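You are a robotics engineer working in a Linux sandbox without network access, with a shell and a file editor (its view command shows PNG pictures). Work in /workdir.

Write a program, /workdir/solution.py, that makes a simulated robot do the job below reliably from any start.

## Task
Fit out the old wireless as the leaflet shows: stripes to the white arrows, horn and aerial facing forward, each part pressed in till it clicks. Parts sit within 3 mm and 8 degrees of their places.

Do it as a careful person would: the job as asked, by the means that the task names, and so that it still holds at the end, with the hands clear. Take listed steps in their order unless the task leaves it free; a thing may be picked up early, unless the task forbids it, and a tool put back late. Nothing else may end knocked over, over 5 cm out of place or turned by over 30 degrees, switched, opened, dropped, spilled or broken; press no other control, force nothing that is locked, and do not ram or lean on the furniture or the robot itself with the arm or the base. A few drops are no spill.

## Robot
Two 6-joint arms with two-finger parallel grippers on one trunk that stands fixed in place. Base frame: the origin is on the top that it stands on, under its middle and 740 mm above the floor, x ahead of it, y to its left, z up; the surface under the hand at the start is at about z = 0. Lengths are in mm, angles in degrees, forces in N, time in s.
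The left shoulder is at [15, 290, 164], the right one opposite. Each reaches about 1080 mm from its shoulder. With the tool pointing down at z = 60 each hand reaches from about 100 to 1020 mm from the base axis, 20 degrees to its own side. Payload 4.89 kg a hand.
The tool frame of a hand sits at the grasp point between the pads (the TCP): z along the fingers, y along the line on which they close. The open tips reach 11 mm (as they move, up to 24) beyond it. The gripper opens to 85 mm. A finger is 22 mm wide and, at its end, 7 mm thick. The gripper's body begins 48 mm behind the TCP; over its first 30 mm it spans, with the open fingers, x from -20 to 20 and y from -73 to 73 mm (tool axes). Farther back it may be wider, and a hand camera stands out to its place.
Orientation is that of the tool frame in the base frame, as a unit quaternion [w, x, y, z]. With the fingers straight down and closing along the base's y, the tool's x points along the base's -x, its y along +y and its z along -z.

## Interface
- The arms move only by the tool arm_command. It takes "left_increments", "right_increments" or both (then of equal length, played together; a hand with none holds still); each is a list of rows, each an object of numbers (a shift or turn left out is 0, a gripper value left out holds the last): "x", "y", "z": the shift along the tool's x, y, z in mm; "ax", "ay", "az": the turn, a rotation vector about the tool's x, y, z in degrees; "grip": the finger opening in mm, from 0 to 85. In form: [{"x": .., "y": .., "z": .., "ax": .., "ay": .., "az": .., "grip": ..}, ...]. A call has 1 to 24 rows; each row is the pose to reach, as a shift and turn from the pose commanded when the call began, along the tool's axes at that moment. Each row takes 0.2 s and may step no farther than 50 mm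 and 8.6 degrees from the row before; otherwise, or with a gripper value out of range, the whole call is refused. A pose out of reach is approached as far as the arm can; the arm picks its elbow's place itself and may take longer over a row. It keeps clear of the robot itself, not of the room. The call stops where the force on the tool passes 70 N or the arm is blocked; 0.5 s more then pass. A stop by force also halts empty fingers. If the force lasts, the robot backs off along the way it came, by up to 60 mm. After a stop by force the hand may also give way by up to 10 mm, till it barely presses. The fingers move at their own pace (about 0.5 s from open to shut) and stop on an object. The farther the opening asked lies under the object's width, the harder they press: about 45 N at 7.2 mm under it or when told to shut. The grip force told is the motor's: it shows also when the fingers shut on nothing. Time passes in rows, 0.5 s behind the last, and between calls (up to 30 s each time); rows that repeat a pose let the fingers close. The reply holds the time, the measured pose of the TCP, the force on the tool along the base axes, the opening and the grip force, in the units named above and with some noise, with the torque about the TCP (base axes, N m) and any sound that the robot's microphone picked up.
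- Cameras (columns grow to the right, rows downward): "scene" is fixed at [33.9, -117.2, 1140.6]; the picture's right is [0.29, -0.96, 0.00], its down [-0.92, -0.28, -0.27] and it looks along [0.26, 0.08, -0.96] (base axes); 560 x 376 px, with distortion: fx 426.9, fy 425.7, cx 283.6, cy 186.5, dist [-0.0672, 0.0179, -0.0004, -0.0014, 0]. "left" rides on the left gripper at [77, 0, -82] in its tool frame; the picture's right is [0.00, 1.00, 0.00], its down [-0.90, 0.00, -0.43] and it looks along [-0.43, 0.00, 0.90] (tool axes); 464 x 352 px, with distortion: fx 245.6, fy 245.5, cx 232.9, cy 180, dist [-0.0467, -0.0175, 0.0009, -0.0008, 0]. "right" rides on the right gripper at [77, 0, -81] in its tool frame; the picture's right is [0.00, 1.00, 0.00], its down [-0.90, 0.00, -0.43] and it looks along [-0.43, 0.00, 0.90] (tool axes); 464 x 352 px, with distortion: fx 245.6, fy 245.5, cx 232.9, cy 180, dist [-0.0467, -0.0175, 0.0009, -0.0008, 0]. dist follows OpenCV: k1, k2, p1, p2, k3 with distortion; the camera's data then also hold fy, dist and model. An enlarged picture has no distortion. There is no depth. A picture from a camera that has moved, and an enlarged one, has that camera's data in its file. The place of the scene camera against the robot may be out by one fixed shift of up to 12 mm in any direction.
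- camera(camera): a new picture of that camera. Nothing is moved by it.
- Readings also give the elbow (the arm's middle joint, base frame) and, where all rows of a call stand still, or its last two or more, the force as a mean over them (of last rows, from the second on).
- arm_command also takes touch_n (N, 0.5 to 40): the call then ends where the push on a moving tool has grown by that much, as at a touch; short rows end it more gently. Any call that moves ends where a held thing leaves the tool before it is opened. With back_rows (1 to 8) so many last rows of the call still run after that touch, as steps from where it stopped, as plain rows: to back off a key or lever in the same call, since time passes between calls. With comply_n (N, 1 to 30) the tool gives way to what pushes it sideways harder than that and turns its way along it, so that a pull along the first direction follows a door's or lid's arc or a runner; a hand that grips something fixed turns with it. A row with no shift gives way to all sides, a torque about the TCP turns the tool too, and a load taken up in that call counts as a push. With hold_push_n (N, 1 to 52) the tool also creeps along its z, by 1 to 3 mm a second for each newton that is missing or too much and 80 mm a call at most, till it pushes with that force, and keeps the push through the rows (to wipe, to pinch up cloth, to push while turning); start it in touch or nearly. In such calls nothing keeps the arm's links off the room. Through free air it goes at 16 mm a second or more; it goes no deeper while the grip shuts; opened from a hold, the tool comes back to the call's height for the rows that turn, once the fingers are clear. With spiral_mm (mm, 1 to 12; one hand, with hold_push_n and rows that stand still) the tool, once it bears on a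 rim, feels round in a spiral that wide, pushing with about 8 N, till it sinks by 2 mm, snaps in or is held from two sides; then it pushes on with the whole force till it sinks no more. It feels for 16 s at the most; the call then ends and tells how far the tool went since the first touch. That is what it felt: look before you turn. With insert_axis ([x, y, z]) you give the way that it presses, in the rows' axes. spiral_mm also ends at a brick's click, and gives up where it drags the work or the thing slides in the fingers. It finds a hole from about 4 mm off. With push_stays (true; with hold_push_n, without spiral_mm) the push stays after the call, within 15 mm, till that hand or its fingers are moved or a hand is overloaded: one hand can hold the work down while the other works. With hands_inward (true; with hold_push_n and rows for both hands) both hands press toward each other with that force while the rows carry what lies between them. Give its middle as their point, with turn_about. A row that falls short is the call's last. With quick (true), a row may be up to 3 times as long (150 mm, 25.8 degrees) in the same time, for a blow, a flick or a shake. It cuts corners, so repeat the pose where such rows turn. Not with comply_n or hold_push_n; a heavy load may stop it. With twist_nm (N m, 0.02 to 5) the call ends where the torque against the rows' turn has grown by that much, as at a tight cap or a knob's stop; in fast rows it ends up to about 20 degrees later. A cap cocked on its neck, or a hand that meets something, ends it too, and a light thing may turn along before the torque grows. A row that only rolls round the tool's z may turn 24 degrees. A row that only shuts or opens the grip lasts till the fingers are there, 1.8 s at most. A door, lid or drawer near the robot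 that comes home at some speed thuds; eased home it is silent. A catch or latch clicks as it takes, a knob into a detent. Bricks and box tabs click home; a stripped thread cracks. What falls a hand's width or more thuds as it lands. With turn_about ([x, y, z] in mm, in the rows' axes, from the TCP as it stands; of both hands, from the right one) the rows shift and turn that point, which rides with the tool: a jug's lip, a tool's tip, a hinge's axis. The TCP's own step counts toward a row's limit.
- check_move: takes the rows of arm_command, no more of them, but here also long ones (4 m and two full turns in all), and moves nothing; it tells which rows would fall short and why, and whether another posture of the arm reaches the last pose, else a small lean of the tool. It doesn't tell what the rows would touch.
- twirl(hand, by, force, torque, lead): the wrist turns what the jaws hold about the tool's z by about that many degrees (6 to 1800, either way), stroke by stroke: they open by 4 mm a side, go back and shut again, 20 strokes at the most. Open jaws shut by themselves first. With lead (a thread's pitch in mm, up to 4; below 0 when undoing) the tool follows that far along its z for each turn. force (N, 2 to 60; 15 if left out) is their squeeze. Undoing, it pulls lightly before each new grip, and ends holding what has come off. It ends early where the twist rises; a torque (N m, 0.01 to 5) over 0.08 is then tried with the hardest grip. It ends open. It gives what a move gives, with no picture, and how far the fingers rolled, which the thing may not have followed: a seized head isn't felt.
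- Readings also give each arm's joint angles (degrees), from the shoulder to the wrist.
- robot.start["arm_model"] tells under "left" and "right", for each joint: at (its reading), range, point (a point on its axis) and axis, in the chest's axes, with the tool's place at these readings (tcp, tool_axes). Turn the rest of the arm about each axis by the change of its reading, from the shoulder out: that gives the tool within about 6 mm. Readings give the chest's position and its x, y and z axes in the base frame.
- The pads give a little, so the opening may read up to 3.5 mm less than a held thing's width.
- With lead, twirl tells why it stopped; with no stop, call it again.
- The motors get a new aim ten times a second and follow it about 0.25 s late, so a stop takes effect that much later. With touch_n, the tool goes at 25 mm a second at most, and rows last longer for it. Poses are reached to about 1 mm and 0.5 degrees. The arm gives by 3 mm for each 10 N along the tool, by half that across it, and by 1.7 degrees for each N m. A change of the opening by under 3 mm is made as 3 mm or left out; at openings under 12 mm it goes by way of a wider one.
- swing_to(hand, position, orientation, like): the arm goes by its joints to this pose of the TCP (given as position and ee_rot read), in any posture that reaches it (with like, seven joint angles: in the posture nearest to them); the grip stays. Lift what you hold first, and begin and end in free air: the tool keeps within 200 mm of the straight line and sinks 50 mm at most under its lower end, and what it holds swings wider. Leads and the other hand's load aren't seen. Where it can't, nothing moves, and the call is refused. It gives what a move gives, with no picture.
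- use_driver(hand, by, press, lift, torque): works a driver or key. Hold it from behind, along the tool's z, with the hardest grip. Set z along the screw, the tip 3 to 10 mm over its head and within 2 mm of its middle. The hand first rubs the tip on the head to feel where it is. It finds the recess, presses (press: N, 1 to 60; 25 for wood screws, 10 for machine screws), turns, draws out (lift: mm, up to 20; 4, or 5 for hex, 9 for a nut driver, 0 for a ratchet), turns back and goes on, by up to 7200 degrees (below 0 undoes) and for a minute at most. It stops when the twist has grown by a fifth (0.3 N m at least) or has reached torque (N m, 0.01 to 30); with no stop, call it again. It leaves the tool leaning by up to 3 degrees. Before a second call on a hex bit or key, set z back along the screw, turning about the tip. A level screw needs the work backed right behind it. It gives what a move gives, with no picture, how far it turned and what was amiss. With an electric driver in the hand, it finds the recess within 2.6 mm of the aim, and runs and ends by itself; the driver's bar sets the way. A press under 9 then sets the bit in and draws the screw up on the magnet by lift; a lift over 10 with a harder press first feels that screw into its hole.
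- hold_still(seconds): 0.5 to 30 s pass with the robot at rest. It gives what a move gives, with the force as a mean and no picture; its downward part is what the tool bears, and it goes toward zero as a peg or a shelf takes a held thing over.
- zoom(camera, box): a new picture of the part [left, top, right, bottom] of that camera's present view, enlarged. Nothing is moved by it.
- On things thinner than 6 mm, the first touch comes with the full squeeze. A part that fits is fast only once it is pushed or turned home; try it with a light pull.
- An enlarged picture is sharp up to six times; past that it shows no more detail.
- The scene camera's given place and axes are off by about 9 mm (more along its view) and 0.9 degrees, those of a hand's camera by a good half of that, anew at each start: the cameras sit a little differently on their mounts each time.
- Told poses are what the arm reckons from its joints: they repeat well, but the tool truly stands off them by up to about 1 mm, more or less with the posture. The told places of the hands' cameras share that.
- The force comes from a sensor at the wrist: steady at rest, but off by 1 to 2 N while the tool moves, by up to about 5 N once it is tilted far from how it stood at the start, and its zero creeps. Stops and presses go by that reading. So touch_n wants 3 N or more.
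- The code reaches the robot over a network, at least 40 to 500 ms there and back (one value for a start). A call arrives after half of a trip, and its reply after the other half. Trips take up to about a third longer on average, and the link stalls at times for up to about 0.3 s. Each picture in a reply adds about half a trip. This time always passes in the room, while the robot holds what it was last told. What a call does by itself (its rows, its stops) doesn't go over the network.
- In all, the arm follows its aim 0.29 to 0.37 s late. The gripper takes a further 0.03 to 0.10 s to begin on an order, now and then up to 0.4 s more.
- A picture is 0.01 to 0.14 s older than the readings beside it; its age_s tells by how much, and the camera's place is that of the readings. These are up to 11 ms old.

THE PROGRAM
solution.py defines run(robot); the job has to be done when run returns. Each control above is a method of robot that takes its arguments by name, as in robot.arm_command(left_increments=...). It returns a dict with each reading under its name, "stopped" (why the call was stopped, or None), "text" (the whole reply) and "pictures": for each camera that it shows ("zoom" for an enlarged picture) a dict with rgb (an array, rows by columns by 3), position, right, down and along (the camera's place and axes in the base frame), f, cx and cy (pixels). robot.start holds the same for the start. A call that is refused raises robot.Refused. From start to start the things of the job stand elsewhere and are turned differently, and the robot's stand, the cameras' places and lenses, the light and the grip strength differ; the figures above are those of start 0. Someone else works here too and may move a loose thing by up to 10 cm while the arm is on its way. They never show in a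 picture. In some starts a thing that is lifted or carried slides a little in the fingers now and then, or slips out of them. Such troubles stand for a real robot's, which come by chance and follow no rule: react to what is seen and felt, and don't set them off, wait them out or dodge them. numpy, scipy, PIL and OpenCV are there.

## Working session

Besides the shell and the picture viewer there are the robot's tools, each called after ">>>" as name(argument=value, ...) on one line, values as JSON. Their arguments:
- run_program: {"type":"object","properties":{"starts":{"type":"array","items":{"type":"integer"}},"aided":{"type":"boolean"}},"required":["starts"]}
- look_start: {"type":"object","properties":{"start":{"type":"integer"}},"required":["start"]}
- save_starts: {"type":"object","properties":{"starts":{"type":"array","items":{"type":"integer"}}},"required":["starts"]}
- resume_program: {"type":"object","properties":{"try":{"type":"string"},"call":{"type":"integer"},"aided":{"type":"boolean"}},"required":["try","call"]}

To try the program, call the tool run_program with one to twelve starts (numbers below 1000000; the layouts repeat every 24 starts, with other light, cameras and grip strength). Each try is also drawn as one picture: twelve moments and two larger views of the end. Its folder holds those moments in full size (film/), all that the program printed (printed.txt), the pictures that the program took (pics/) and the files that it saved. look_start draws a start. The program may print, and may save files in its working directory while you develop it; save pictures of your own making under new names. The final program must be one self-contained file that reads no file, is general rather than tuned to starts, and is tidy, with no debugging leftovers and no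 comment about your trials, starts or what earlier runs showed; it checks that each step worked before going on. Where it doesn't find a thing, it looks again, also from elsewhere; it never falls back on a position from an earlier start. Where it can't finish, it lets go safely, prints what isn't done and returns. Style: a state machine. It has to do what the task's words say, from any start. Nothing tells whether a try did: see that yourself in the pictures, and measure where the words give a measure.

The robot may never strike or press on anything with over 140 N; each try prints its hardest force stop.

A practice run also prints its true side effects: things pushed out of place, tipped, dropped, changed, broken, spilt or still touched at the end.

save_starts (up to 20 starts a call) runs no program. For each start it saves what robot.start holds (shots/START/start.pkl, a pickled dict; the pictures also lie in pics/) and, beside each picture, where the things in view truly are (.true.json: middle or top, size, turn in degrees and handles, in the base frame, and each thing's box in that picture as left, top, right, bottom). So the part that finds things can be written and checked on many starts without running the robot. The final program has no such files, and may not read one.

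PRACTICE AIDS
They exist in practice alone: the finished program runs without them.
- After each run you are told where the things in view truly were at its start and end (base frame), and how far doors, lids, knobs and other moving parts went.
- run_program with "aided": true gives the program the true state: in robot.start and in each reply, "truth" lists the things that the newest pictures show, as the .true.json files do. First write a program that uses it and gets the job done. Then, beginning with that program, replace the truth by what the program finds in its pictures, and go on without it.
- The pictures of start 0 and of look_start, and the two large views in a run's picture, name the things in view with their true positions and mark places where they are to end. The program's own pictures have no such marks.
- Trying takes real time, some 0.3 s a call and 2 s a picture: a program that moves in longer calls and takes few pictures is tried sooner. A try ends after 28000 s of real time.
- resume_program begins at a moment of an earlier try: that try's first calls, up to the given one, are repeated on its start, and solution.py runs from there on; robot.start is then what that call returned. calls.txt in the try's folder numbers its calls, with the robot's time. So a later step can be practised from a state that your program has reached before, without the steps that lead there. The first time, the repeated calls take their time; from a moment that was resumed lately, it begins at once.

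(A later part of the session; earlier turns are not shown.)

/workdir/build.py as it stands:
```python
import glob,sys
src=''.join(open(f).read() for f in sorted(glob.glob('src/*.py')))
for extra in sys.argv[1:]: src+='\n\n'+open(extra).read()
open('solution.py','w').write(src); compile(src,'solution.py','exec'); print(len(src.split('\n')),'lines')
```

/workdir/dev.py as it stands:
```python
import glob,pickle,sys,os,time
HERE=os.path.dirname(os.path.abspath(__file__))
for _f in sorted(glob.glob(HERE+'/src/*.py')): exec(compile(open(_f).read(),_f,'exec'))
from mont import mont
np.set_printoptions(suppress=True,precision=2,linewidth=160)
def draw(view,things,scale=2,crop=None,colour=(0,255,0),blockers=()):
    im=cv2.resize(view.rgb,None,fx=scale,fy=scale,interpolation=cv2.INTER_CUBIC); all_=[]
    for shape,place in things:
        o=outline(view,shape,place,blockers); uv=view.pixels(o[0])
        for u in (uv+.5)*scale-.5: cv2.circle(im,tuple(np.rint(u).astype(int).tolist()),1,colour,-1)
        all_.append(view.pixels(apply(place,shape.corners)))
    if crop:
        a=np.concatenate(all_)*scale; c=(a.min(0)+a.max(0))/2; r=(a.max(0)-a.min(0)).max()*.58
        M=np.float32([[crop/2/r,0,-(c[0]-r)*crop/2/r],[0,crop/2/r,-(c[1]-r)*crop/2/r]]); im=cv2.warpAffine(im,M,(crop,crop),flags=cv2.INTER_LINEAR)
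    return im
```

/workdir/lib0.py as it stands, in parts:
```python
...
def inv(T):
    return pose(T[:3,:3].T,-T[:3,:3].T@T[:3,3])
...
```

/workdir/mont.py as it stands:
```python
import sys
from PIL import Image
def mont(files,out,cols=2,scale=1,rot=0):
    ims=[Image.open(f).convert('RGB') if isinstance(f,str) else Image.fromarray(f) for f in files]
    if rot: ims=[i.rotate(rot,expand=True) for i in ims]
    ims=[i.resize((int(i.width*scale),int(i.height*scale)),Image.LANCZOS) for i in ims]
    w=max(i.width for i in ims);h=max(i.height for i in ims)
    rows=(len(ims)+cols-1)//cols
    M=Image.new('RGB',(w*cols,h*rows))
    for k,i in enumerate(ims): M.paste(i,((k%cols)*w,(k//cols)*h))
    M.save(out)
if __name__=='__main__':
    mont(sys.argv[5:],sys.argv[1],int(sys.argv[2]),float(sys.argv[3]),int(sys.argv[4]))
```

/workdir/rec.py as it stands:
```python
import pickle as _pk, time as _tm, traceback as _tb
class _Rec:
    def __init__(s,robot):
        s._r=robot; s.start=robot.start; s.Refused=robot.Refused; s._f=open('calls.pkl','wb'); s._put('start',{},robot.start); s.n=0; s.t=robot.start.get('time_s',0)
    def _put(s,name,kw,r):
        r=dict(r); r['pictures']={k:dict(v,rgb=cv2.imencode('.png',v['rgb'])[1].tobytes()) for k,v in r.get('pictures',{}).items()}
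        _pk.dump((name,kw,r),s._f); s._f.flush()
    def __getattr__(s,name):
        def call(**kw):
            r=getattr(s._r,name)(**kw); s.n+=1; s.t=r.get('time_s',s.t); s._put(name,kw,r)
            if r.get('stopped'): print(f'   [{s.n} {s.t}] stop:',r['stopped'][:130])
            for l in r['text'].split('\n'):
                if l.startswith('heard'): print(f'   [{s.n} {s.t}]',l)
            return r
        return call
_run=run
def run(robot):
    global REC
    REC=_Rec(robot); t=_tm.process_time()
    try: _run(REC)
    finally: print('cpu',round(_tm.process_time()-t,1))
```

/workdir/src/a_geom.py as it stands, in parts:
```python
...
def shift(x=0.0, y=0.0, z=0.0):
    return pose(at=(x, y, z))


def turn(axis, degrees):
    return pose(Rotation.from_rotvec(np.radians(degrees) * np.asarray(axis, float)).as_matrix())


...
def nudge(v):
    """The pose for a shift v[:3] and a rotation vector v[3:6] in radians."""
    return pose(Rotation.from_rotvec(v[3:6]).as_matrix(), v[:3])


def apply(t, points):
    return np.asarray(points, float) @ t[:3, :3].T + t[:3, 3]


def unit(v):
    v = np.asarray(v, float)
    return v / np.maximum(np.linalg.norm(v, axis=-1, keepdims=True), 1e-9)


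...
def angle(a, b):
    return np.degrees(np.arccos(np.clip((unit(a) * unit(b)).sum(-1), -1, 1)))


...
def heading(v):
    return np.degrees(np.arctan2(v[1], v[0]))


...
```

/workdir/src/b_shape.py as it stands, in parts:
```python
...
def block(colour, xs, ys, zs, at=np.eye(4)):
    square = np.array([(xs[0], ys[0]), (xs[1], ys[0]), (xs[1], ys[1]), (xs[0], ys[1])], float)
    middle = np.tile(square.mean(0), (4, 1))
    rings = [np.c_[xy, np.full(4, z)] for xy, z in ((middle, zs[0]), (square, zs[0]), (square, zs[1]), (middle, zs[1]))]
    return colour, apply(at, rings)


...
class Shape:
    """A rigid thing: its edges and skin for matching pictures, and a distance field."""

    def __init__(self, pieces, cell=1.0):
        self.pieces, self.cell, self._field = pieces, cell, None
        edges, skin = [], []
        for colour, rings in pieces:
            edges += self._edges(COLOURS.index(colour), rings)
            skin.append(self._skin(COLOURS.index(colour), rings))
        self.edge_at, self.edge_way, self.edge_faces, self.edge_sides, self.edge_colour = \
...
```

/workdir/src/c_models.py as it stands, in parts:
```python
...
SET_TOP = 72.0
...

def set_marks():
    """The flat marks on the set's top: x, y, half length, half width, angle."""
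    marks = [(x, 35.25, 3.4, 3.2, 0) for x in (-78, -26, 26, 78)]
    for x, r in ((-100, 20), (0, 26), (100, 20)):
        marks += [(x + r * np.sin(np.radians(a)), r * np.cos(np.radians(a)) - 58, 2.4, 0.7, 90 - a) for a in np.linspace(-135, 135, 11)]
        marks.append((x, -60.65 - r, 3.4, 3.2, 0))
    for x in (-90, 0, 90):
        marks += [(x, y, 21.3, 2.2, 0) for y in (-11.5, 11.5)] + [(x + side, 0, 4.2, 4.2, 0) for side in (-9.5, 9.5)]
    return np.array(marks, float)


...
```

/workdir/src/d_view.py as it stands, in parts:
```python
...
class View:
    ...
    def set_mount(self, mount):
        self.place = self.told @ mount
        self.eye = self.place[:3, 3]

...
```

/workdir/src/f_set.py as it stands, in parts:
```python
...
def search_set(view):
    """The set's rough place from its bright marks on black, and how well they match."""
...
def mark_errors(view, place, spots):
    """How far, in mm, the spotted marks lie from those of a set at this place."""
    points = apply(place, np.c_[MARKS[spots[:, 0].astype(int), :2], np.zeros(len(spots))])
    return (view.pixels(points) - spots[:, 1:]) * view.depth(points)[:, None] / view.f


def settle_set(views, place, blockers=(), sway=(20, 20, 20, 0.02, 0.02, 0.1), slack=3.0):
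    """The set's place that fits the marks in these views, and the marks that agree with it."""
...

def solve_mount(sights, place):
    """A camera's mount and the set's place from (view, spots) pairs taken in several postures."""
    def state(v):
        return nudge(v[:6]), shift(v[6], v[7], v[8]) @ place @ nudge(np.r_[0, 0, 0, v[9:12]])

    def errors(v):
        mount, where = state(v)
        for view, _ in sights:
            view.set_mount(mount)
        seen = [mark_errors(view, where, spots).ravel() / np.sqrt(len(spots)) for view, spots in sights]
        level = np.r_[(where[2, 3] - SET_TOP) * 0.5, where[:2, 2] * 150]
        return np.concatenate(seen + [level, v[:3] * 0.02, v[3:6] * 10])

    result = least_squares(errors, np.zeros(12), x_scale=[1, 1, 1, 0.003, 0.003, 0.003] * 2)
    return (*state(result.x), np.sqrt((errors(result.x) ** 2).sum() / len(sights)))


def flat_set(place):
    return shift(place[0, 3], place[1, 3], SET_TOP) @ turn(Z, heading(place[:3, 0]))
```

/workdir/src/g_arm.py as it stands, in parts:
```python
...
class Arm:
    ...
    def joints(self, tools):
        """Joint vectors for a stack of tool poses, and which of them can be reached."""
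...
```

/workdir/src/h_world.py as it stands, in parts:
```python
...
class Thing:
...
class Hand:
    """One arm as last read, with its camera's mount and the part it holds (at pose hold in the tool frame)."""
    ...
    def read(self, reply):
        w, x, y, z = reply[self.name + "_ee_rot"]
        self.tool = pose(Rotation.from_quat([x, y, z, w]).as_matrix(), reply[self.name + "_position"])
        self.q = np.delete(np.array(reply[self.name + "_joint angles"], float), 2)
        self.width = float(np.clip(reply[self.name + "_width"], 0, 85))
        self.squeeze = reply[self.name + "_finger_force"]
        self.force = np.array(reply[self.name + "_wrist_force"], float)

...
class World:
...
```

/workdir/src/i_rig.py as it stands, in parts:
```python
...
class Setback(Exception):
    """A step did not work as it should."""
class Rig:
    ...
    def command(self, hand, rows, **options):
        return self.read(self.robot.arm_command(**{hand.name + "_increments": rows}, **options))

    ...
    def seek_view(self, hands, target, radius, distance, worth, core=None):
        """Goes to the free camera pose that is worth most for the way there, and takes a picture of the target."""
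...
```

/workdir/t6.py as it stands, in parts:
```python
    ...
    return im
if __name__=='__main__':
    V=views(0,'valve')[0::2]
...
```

```bash
cd /workdir; python - <<'E'
p='src/f_set.py'; s=open(p).read()
a=s.index('def solve_mount'); b=s.index('def flat_set')
s=s[:a]+'''def solve_mounts(sights, hands, place):
    """Sets the cameras' mounts from (view, spots) pairs taken in several postures, and gives the set's place."""
    def state(v):
        for k, hand in enumerate(hands):
            hand.mount = nudge(v[6 * k + 6:6 * k + 12])
        return shift(*v[:3]) @ place @ nudge(np.r_[0, 0, 0, v[3:6]])

    def errors(v):
        where, wobbles = state(v), v[6 + 6 * len(hands):].reshape(-1, 6)
        rows = [np.r_[(where[2, 3] - SET_TOP) / 0.5, where[:2, 2] / 0.002], (v[6:6 + 6 * len(hands)].reshape(-1, 6) / (6, 6, 10, 0.015, 0.015, 0.015)).ravel(),
                (wobbles / (0.6, 0.6, 0.6, 0.0012, 0.0012, 0.0012)).ravel()]
        for (view, spots), wobble in zip(sights, wobbles):
            view.set_mount(view.hand.mount @ nudge(wobble))
            rows.append(mark_errors(view, where, spots).ravel() / 0.25)
        return np.concatenate(rows)

    count = 1 + len(hands) + len(sights)
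    place = state(least_squares(errors, np.zeros(6 * count), x_scale=[1, 1, 1, 0.003, 0.003, 0.003] * count).x)
    for view, _ in sights:
        view.set_mount(view.hand.mount)
    return place


'''+s[b:]
open(p,'w').write(s)
p='src/c_models.py'; s=open(p).read()
s=s.replace('''def set_marks():''','''def leaflet_shape(half_width):
    """The room that the sloping leaflet takes up at the table's far side."""
    return Shape([block("other", (0, 312), (-half_width, half_width), (-160, 0), shift(492) @ turn(Y, -60.5))], 5.0)


def set_marks():''')
open(p,'w').write(s)
E
cat > src/j_calib.py <<'E'


def novelty(views, target):
    """Rates camera poses by how far they differ from these views in bearing on the target and in attitude."""
    def worth(cameras):
        value = np.ones(len(cameras))
        for view in views:
            sight = angle(cameras[:, :3, 3] - target, view.eye - target)
            value = np.minimum(value, np.minimum(sight, 50) / 75 + np.minimum(gap(cameras, view.place)[1], 90) / 270)
        return 2.5 * value - 0.03 * np.maximum(angle(cameras[:, :3, 3] - target, Z) - 35, 0)
    return worth


def overhead(views, target):
    """Rates camera poses that look steeply down on the target, and from elsewhere than these views."""
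    def worth(cameras):
        value = -angle(cameras[:, :3, 3] - target, Z) / 30
        for view in views:
            value -= 2 * np.maximum(1 - angle(cameras[:, :3, 3] - target, view.eye - target) / 28, 0)
        return value
    return worth


def locate_set(rig, blockers=()):
    """Searches for the set from above and gives its place."""
    views = []
    for target in ((310, 20, SET_TOP), (310, 120, SET_TOP), (310, -80, SET_TOP), (310, 20, SET_TOP), (400, 20, SET_TOP)):
        views.append(rig.seek_view([h for h in rig.hands if not h.load], target, 290, 380, overhead(views, target), core=120))
        rough, score = search_set(views[-1])
        place, spots = settle_set(views[-1:], rough, blockers, slack=4.0)
        if score > 0.22 and len(spots[0]) >= 12:
            return flat_set(place)
    raise Setback("the set is not to be seen")


def calibrate(rig, place):
    """Measures how both cameras sit on their mounts from the marks on the set; gives the set's exact place."""
    sights, middle = [], place[:3, 3]
    for hand in rig.hands:
        views, good = [], 0
        while good < 6 and len(views) < 10:
            views.append(rig.seek_view([hand], middle, 150, 290, novelty(views, middle), core=110))
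            seen, spots = settle_set(views[-1:], place, slack=4.0)
            if len(spots[0]) < 25:
                seen, spots = settle_set(views[-1:], search_set(views[-1])[0], slack=4.0)
            if len(spots[0]) >= 20 and gap(seen, place)[1] < 8:
                sights.append((views[-1], spots[0]))
                good += 1
                if good <= 2:
                    place = flat_set(solve_mounts(sights, rig.hands, place))
        if good < 3:
            raise Setback("the set's marks cannot be made out")
    return flat_set(solve_mounts(sights, rig.hands, place))
E
cat > body.py <<'E'
def run(robot):
    import pickle
    world=World(); rig=Rig(robot,world)
    unseen=Thing('unseen',Shape([block('other',(120,520),(-560,560),(0,212))],8.0),np.eye(4))
    leaf=Thing('leaflet',leaflet_shape(620),np.eye(4))
    world.things+=[unseen,leaf]
    S=locate_set(rig); print('set',S[:3,3].round(1),heading(S[:,0]).round(2),REC.t)
    S=calibrate(rig,S); print('set',S[:3,3].round(1),heading(S[:,0]).round(2),REC.t)
    for h in rig.hands: print(h.mount[:3,3].round(1),Rotation.from_matrix(h.mount[:3,:3]).as_rotvec(degrees=True).round(2))
    out={'set':S,'survey':[],'close':[]}
    def pack(v): return dict(rgb=v.rgb,f=v.f,centre=v.centre,place=v.place,robot=v.robot,hand=v.hand.name)
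    truth={}
    orig=REC._put
    def put(name,kw,r):
        for t in r.get('truth') or []:
            if 'centre' in t: truth[(t['name'],tuple(round(c/12) for c in t['centre']))]=t
        orig(name,kw,r)
    REC._put=put
    for hand in rig.hands:
        s=-hand.arm.side; cells=[np.array([x,s*y,25.]) for x,y in((240,240),(440,220),(440,430),(240,430))]
        V=[[] for c in cells]
        for k in range(2):
            for c,vs in list(zip(cells,V))[::1-2*k]:
                vs.append(rig.seek_view(rig.hands,c,150,380,overhead(vs,c),core=100)); out['survey'].append(pack(vs[-1]))
    print('survey',REC.t)
    things=[]
    for t in truth.values():
        if not any(t['name']==u['name'] and np.linalg.norm(np.subtract(t['centre'],u['centre']))<15 for u in things): things.append(t)
    out['truth']=things
    unseen.shape=Shape([block('other',(120,700),(-560,560),(0,115))],8.0)
    for t in things:
        if t['name'] in('frame aerial','loudspeaker horn'):
            world.things.append(Thing('x',Shape([block('other',(-55,55),(-55,55),(0,t['foot_top_z'][1]))],4.0),shift(*t['centre'][:2])))
        if t['name']=='leaflet': leaf.shape=leaflet_shape(245); leaf.place=shift(y=t['centre'][1])
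    for t in sorted(things,key=lambda t:t['centre'][1]):
        if any(k in t['name'] for k in('valve','coil','knob','horn','aerial')) and 'board' not in t['name']:
            c=np.array(t['centre'],float); vs=[]; r=max(t['size'])*.62+8
            for k in range(3):
                try: vs.append(rig.seek_view(rig.hands,c,r,200+r*.6,novelty(vs,c) if k else overhead(vs,c)))
                except Setback as e: print(t['name'],e)
            out['close'].append((t,[pack(v) for v in vs]))
    pickle.dump(out,open('data.pkl','wb'))
E
cat > offline.py <<'E'
# kinematic stand-in for the robot: blank pictures, exact moves
from dev import *
class Fake:
    class Refused(Exception): pass
    def __init__(s,st):
        s.start=pickle.load(open(f'shots/{st}/start.pkl','rb')); s.r=dict(s.start); s.r['pictures']={}; s.h={n:Hand(n,s.start) for n in('left','right')}; s.t=0;s.n=0
        for h in s.h.values(): h.read(s.start)
    def reply(s):
        for n,h in s.h.items():
            x,y,z,w=Rotation.from_matrix(h.tool[:3,:3]).as_quat(); s.r[n+'_ee_rot']=[w,x,y,z]; s.r[n+'_position']=list(h.tool[:3,3]); s.r[n+'_joint angles']=list(np.insert(h.arm.joints(h.tool)[0][0],2,0)); s.r[n+'_width']=h.width
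        s.r['time_s']=s.t; s.n+=1; return dict(s.r)
    def arm_command(s,**kw):
        for n,h in s.h.items():
            rows=kw.get(n+'_increments')
            if not rows: continue
            assert len(rows)<=24; P=[np.eye(4)]+[nudge(np.array([r.get(k,0) for k in('x','y','z','ax','ay','az')])*[1,1,1,*[np.pi/180]*3]) for r in rows]
            for a,b in zip(P,P[1:]): g=gap(a,b); assert g[0]<50 and g[1]<8.6,g
            h.tool=h.tool@P[-1]; h.width=rows[-1].get('grip',h.width); s.t+=.2*len(rows)+.8
        return s.reply()
    def hold_still(s,seconds): s.t+=seconds; return s.reply()
    def camera(s,camera):
        T=s.h[camera].tool@CAMERA; return dict(pictures={camera:dict(s.start['pictures'][camera],position=T[:3,3],along=T[:3,2],down=T[:3,1])})
    def zoom(s,camera,box): assert min(box)>=0 and box[2]<=464 and box[3]<=352,box; return dict(pictures={'zoom':s.camera(camera)['pictures'][camera]})
if __name__=='__main__':
  for st in(1,6):
    robot=Fake(st); world=World(); rig=Rig(robot,world)
    world.things+=[Thing('unseen',Shape([block('other',(120,520),(-560,560),(0,212))],8.0),np.eye(4)),Thing('leaflet',leaflet_shape(620),np.eye(4))]
    c=np.array([310,20,72.]); t=time.time()
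    v=rig.seek_view(rig.hands,c,290,380,overhead([],c),core=120); print(v.hand.name,v.eye,robot.t,time.time()-t)
    for h in rig.hands:
        vs=[]
        for k in range(6):
            t=time.time(); vs.append(rig.seek_view([h],c,150,290,novelty(vs,c),core=110)); v=vs[-1]; print(h.name,v.eye,h.q.round(),apply(inv(v.place),c).round(),round(robot.t),round(time.time()-t,1))
    for hand in rig.hands:
        s=-hand.arm.side; cells=[np.array([x,s*y,25.]) for x,y in((240,240),(440,220),(440,430),(240,430))]
        V=[[] for c in cells]
        for k in range(2):
            for c,vs in list(zip(cells,V))[::1-2*k]:
                t=time.time(); vs.append(rig.seek_view(rig.hands,c,150,380,overhead(vs,c),core=100)); v=vs[-1]; print(v.hand.name,c,v.eye,round(robot.t),round(time.time()-t,1))
E
python offline.py
```

```text
left [310.13  19.76 451.96] 2.6 0.0886220932006836
left [310.  20. 362.] [41. 15. 83. 73. 90.  1.] [ -0.  -2. 290.] 4 0.7
left [450.44 -61.08 312.42] [  39.   15.   83.   79.   84. -162.] [-28. -59. 282.] 11 0.1
left [391.08 160.44 312.42] [ 22. -11. 114. 100.  70. -98.] [  0. -58. 284.] 15 0.1
left [169.56 -61.08 312.42] [ 59.  -2. 106. 100. 110. 100.] [-28. -59. 282.] 21 0.1
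left [ 310.   -142.17  312.42] [ 53.  14.  85.  80.  99. 154.] [-28. -59. 282.] 24 0.1
left [169.56 101.08 312.42] [ 46. -21. 126. 123.  99.  25.] [-28. -59. 282.] 29 0.1
right [354.81 -57.61 347.81] [ 40.   5.  97. 102.  90. -40.] [ 58. -57. 279.] 34 0.1
right [169.56 101.08 312.42] [ 62.   5. 101. 108. 110.  81.] [-28. -59. 282.] 41 0.1
right [391.08 160.44 312.42] [ 48.  21.  75.  76.  94. 169.] [  0. -58. 284.] 48 0.1
right [472.17  20.   312.42] [  35.   13.   86.   82.   79. -147.] [  0. -58. 284.] 58 0.1
right [169.56 -61.08 312.42] [ 52. -14. 122. 128.  94.  11.] [-28. -59. 282.] 63 0.1
right [310.  20. 362.] [  54.   -9.  121.  133.  104. -149.] [  0.  -2. 290.] 70 0.1
left [240. 240.  25.] [240. 240. 405.] 73 0.1
left [440. 220.  25.] [440. 220. 405.] 75 0.1
left [440. 430.  25.] [440. 430. 405.] 78 0.1
left [240. 430.  25.] [240. 430. 405.] 80 0.1
left [240. 430.  25.] [452.49 430.   340.03] 85 0.1
left [440. 430.  25.] [440.   642.49 340.03] 87 0.1
left [440. 220.  25.] [546.25 404.02 340.03] 89 0.1
left [240. 240.  25.] [452.49 240.   340.03] 92 0.1
right [ 240. -240.   25.] [ 240. -240.  405.] 95 0.1
right [ 440. -220.   25.] [ 440. -220.  405.] 97 0.1
right [ 440. -430.   25.] [ 440. -430.  405.] 100 0.1
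right [ 240. -430.   25.] [ 240. -430.  405.] 102 0.1
right [ 240. -430.   25.] [ 240.   -217.51  340.03] 107 0.1
right [ 440. -430.   25.] [ 255.98 -323.75  340.03] 110 0.1
right [ 440. -220.   25.] [ 255.98 -326.25  340.03] 112 0.1
right [ 240. -240.   25.] [ 346.25 -424.02  340.03] 117 0.1
left [310.02  20.25 452.36] 2.4000000000000004 0.06577944755554199
left [310.  20. 362.] [32.  8. 92. 79. 77. 29.] [  0.  -2. 290.] 4 0.7
left [472.17  20.   312.42] [  32.    9.   91.   82.   80. -150.] [  0. -58. 284.] 12 0.1
left [310.   182.17 312.42] [ 24. -21. 123. 106.  71. -75.] [ 28. -59. 282.] 15 0.1
left [ 310.   -142.17  312.42] [ 52.  14.  85.  86. 105. 134.] [ 28. -59. 282.] 22 0.1
left [169.56 -61.08 312.42] [ 59.  -1. 106. 110. 110.  79.] [ 28. -59. 282.] 25 0.1
left [169.56 101.08 312.42] [ 47. -20. 126. 126.  92.   7.] [ 28. -59. 282.] 28 0.1
right [354.81 -57.61 347.81] [ 40.   5.  97. 102.  90. -40.] [ 58. -57. 279.] 35 0.1
right [169.56 101.08 312.42] [ 62.   5. 101. 108. 110.  81.] [-28. -59. 282.] 39 0.0
right [391.08 160.44 312.42] [ 48.  21.  74.  76.  94. 169.] [  0. -58. 284.] 45 0.1
right [472.17  20.   312.42] [  35.   13.   86.   82.   79. -147.] [ -0. -58. 284.] 56 0.1
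right [169.56 -61.08 312.42] [ 52. -14. 122. 128.  94.  11.] [-28. -59. 282.] 61 0.1
right [310.  20. 362.] [  54.   -9.  121.  133.  104. -149.] [  0.  -2. 290.] 68 0.1
left [240. 240.  25.] [240. 240. 405.] 70 0.1
left [440. 220.  25.] [440. 220. 405.] 73 0.1
left [440. 430.  25.] [440. 430. 405.] 75 0.1
left [240. 430.  25.] [240. 430. 405.] 78 0.1
left [240. 430.  25.] [452.49 430.   340.03] 82 0.1
left [440. 430.  25.] [440.   642.49 340.03] 84 0.1
left [440. 220.  25.] [546.25 404.02 340.03] 87 0.1
left [240. 240.  25.] [452.49 240.   340.03] 89 0.1
right [ 240. -240.   25.] [ 240. -240.  405.] 92 0.1
right [ 440. -220.   25.] [ 440. -220.  405.] 95 0.1
right [ 440. -430.   25.] [ 440. -430.  405.] 97 0.1
right [ 240. -430.   25.] [ 240. -430.  405.] 99 0.1
right [ 240. -430.   25.] [ 240.   -217.51  340.03] 105 0.1
right [ 440. -430.   25.] [ 255.98 -323.75  340.03] 107 0.1
right [ 440. -220.   25.] [ 255.98 -326.25  340.03] 110 0.1
right [ 240. -240.   25.] [ 346.25 -424.02  340.03] 114 0.1
```

```bash
cd /workdir; python - <<'E'
p='src/j_calib.py'; s=open(p).read()
s=s.replace('''            views.append(rig.seek_view([hand], middle, 150, 290, novelty(views, middle), core=110))
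''','''            def worth(cameras, side=(-1) ** len(views)):
                sideways = side * (unit(middle - cameras[:, :3, 3]) * cameras[:, :3, 0]).sum(1)
                return novelty(views, middle)(cameras) + 1.5 * np.minimum(sideways, 0.35)

            views.append(rig.seek_view([hand], middle, 140, 290, worth, core=75))
''')
open(p,'w').write(s)
E
python build.py body.py rec.py
```

```text
1021 lines
```

>>> run_program(starts=[0,1], aided=true)

```text
start 0: the program ran to its end; ended at 330 s after 147 calls; force stops 0; side effects: none; picture: runs/007_start0/film.png
truly, at the start (base frame, mm): wireless set middle [353.0, 71.0, 47.0], turned 81.0 degrees; radio valve middle [478.0, 288.0, 22.0], turned 59.0 degrees; radio valve middle [388.0, 437.0, 27.0], turned -26.0 degrees; radio valve middle [232.0, 433.0, 27.0], turned 101.0 degrees; output valve middle [302.0, 401.0, 27.0], turned -39.0 degrees; plug-in coil middle [395.0, -142.0, 20.0], turned 22.0 degrees; plug-in coil middle [330.0, -325.0, 55.0], turned -90.0 degrees; plug-in coil middle [330.0, -175.0, 58.0], turned -90.0 degrees; small knob middle [290.0, -236.0, 23.0], turned -3.0 degrees; large tuning knob middle [181.0, -324.0, 20.0], turned 120.0 degrees; small knob middle [218.0, -160.0, 23.0], turned -106.0 degrees; loudspeaker horn middle [345.0, 306.0, 34.0], turned -89.0 degrees; frame aerial middle [430.0, -250.0, 110.0], turned -70.0 degrees; blue t-shirt middle [602.0, 96.0, 32.0], its own corners (two of the hem, then the upper outer ends) [[681.0, 100.0, 1.0], [609.0, 92.0, 1.0], [553.0, 194.0, 1.0], [657.0, 19.0, 1.0]], the middle of its top edge [518.0, 118.0, 5.0], 20% lying open; leaflet middle [596.0, -266.0, 133.0], turned -88.0 degrees; coil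 board middle [330.0, -250.0, 18.0], turned -90.0 degrees
truly, at the end (base frame, mm): wireless set middle [353.0, 71.0, 47.0], turned 81.0 degrees; radio valve middle [478.0, 288.0, 22.0], turned 59.0 degrees; radio valve middle [388.0, 437.0, 27.0], turned -26.0 degrees; radio valve middle [232.0, 433.0, 27.0], turned 101.0 degrees; output valve middle [302.0, 401.0, 27.0], turned -39.0 degrees; plug-in coil middle [395.0, -142.0, 20.0], turned 22.0 degrees; plug-in coil middle [330.0, -325.0, 55.0], turned -90.0 degrees; plug-in coil middle [330.0, -175.0, 58.0], turned -90.0 degrees; small knob middle [290.0, -236.0, 23.0], turned -3.0 degrees; large tuning knob middle [181.0, -324.0, 20.0], turned 120.0 degrees; small knob middle [218.0, -160.0, 23.0], turned -106.0 degrees; loudspeaker horn middle [345.0, 306.0, 34.0], turned -89.0 degrees; frame aerial middle [430.0, -250.0, 110.0], turned -70.0 degrees; checked napkin middle [548.0, 484.0, 25.0], its own corners [[570.0, 482.0, 12.0], [569.0, 369.0, 4.0], [550.0, 597.0, 32.0], [583.0, 545.0, 0.0]], 19% lying open; coil board middle [330.0, -250.0, 18.0], turned -90.0 degrees; valve board middle [327.0, 381.0, 18.0], turned -90.0 degrees
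set [349.4  68.3  72. ] 81.0 3.2
set [352.5  70.7  72. ] 80.79 87.4
[ 1.1  3.9 13.2] [0.1  0.13 0.22]
[-0.1  2.5  6.9] [ 0.14 -0.38  0.05]
survey 139.2
cpu 13.0

start 1: the program ran to its end; ended at 344 s after 150 calls; force stops 0; side effects: none; picture: runs/007_start1/film.png
truly, at the start (base frame, mm): wireless set middle [329.0, -40.0, 47.0], turned -92.0 degrees; radio valve middle [430.0, 240.0, 63.0], turned -65.0 degrees; output valve middle [244.0, 326.0, 27.0], turned 158.0 degrees; plug-in coil middle [251.0, -370.0, 20.0], turned -25.0 degrees; plug-in coil middle [317.0, -431.0, 55.0], turned -93.0 degrees; plug-in coil middle [323.0, -281.0, 58.0], turned -93.0 degrees; small knob middle [234.0, -277.0, 23.0], turned -123.0 degrees; large tuning knob middle [181.0, -354.0, 23.0], turned 96.0 degrees; small knob middle [409.0, -274.0, 23.0], turned 162.0 degrees; loudspeaker horn middle [180.0, 234.0, 50.0], turned -153.0 degrees; frame aerial middle [420.0, -361.0, 110.0], turned -73.0 degrees; blue t-shirt middle [602.0, -5.0, 32.0], its own corners (two of the hem, then the upper outer ends) [[681.0, 0.0, 1.0], [609.0, -9.0, 1.0], [553.0, 94.0, 1.0], [657.0, -81.0, 1.0]], the middle of its top edge [518.0, 18.0, 5.0], 20% lying open; leaflet middle [596.0, -367.0, 133.0], turned -91.0 degrees; coil board middle [320.0, -356.0, 18.0], turned -93.0 degrees
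truly, at the end (base frame, mm): wireless set middle [329.0, -40.0, 47.0], turned -92.0 degrees; radio valve middle [430.0, 240.0, 63.0], turned -65.0 degrees; radio valve middle [299.0, 380.0, 27.0], turned 27.0 degrees; radio valve middle [300.0, 236.0, 27.0], turned -16.0 degrees; output valve middle [244.0, 326.0, 27.0], turned 158.0 degrees; plug-in coil middle [251.0, -370.0, 20.0], turned -25.0 degrees; plug-in coil middle [317.0, -431.0, 55.0], turned -93.0 degrees; plug-in coil middle [323.0, -281.0, 58.0], turned -93.0 degrees; small knob middle [234.0, -277.0, 23.0], turned -123.0 degrees; large tuning knob middle [181.0, -354.0, 23.0], turned 96.0 degrees; small knob middle [409.0, -274.0, 23.0], turned 162.0 degrees; loudspeaker horn middle [180.0, 234.0, 50.0], turned -153.0 degrees; frame aerial middle [420.0, -361.0, 110.0], turned -73.0 degrees; valve board middle [330.0, 280.0, 18.0], turned -90.0 degrees; checked napkin middle [548.0, 384.0, 25.0], its own corners [[570.0, 381.0, 12.0], [570.0, 269.0, 4.0], [550.0, 497.0, 32.0], [583.0, 445.0, 0.0]], 19% lying open; red tea towel middle [663.0, 621.0, -54.0], its own corners [[803.0, 627.0, -202.0], [535.0, 634.0, -211.0], [524.0, 610.0, -137.0], [800.0, 611.0, -144.0]], 6% lying open
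set [330.1 -38.4  72. ] -92.37 2.6
set [329.5 -40.3  72. ] -92.41 86.8
[-3.5 -2.2 -7.7] [-0.55  0.22  0.1 ]
[ 2.5 -7.6 -2.8] [-0.43  0.29 -0.06]
survey 142.2
cpu 15.4
```

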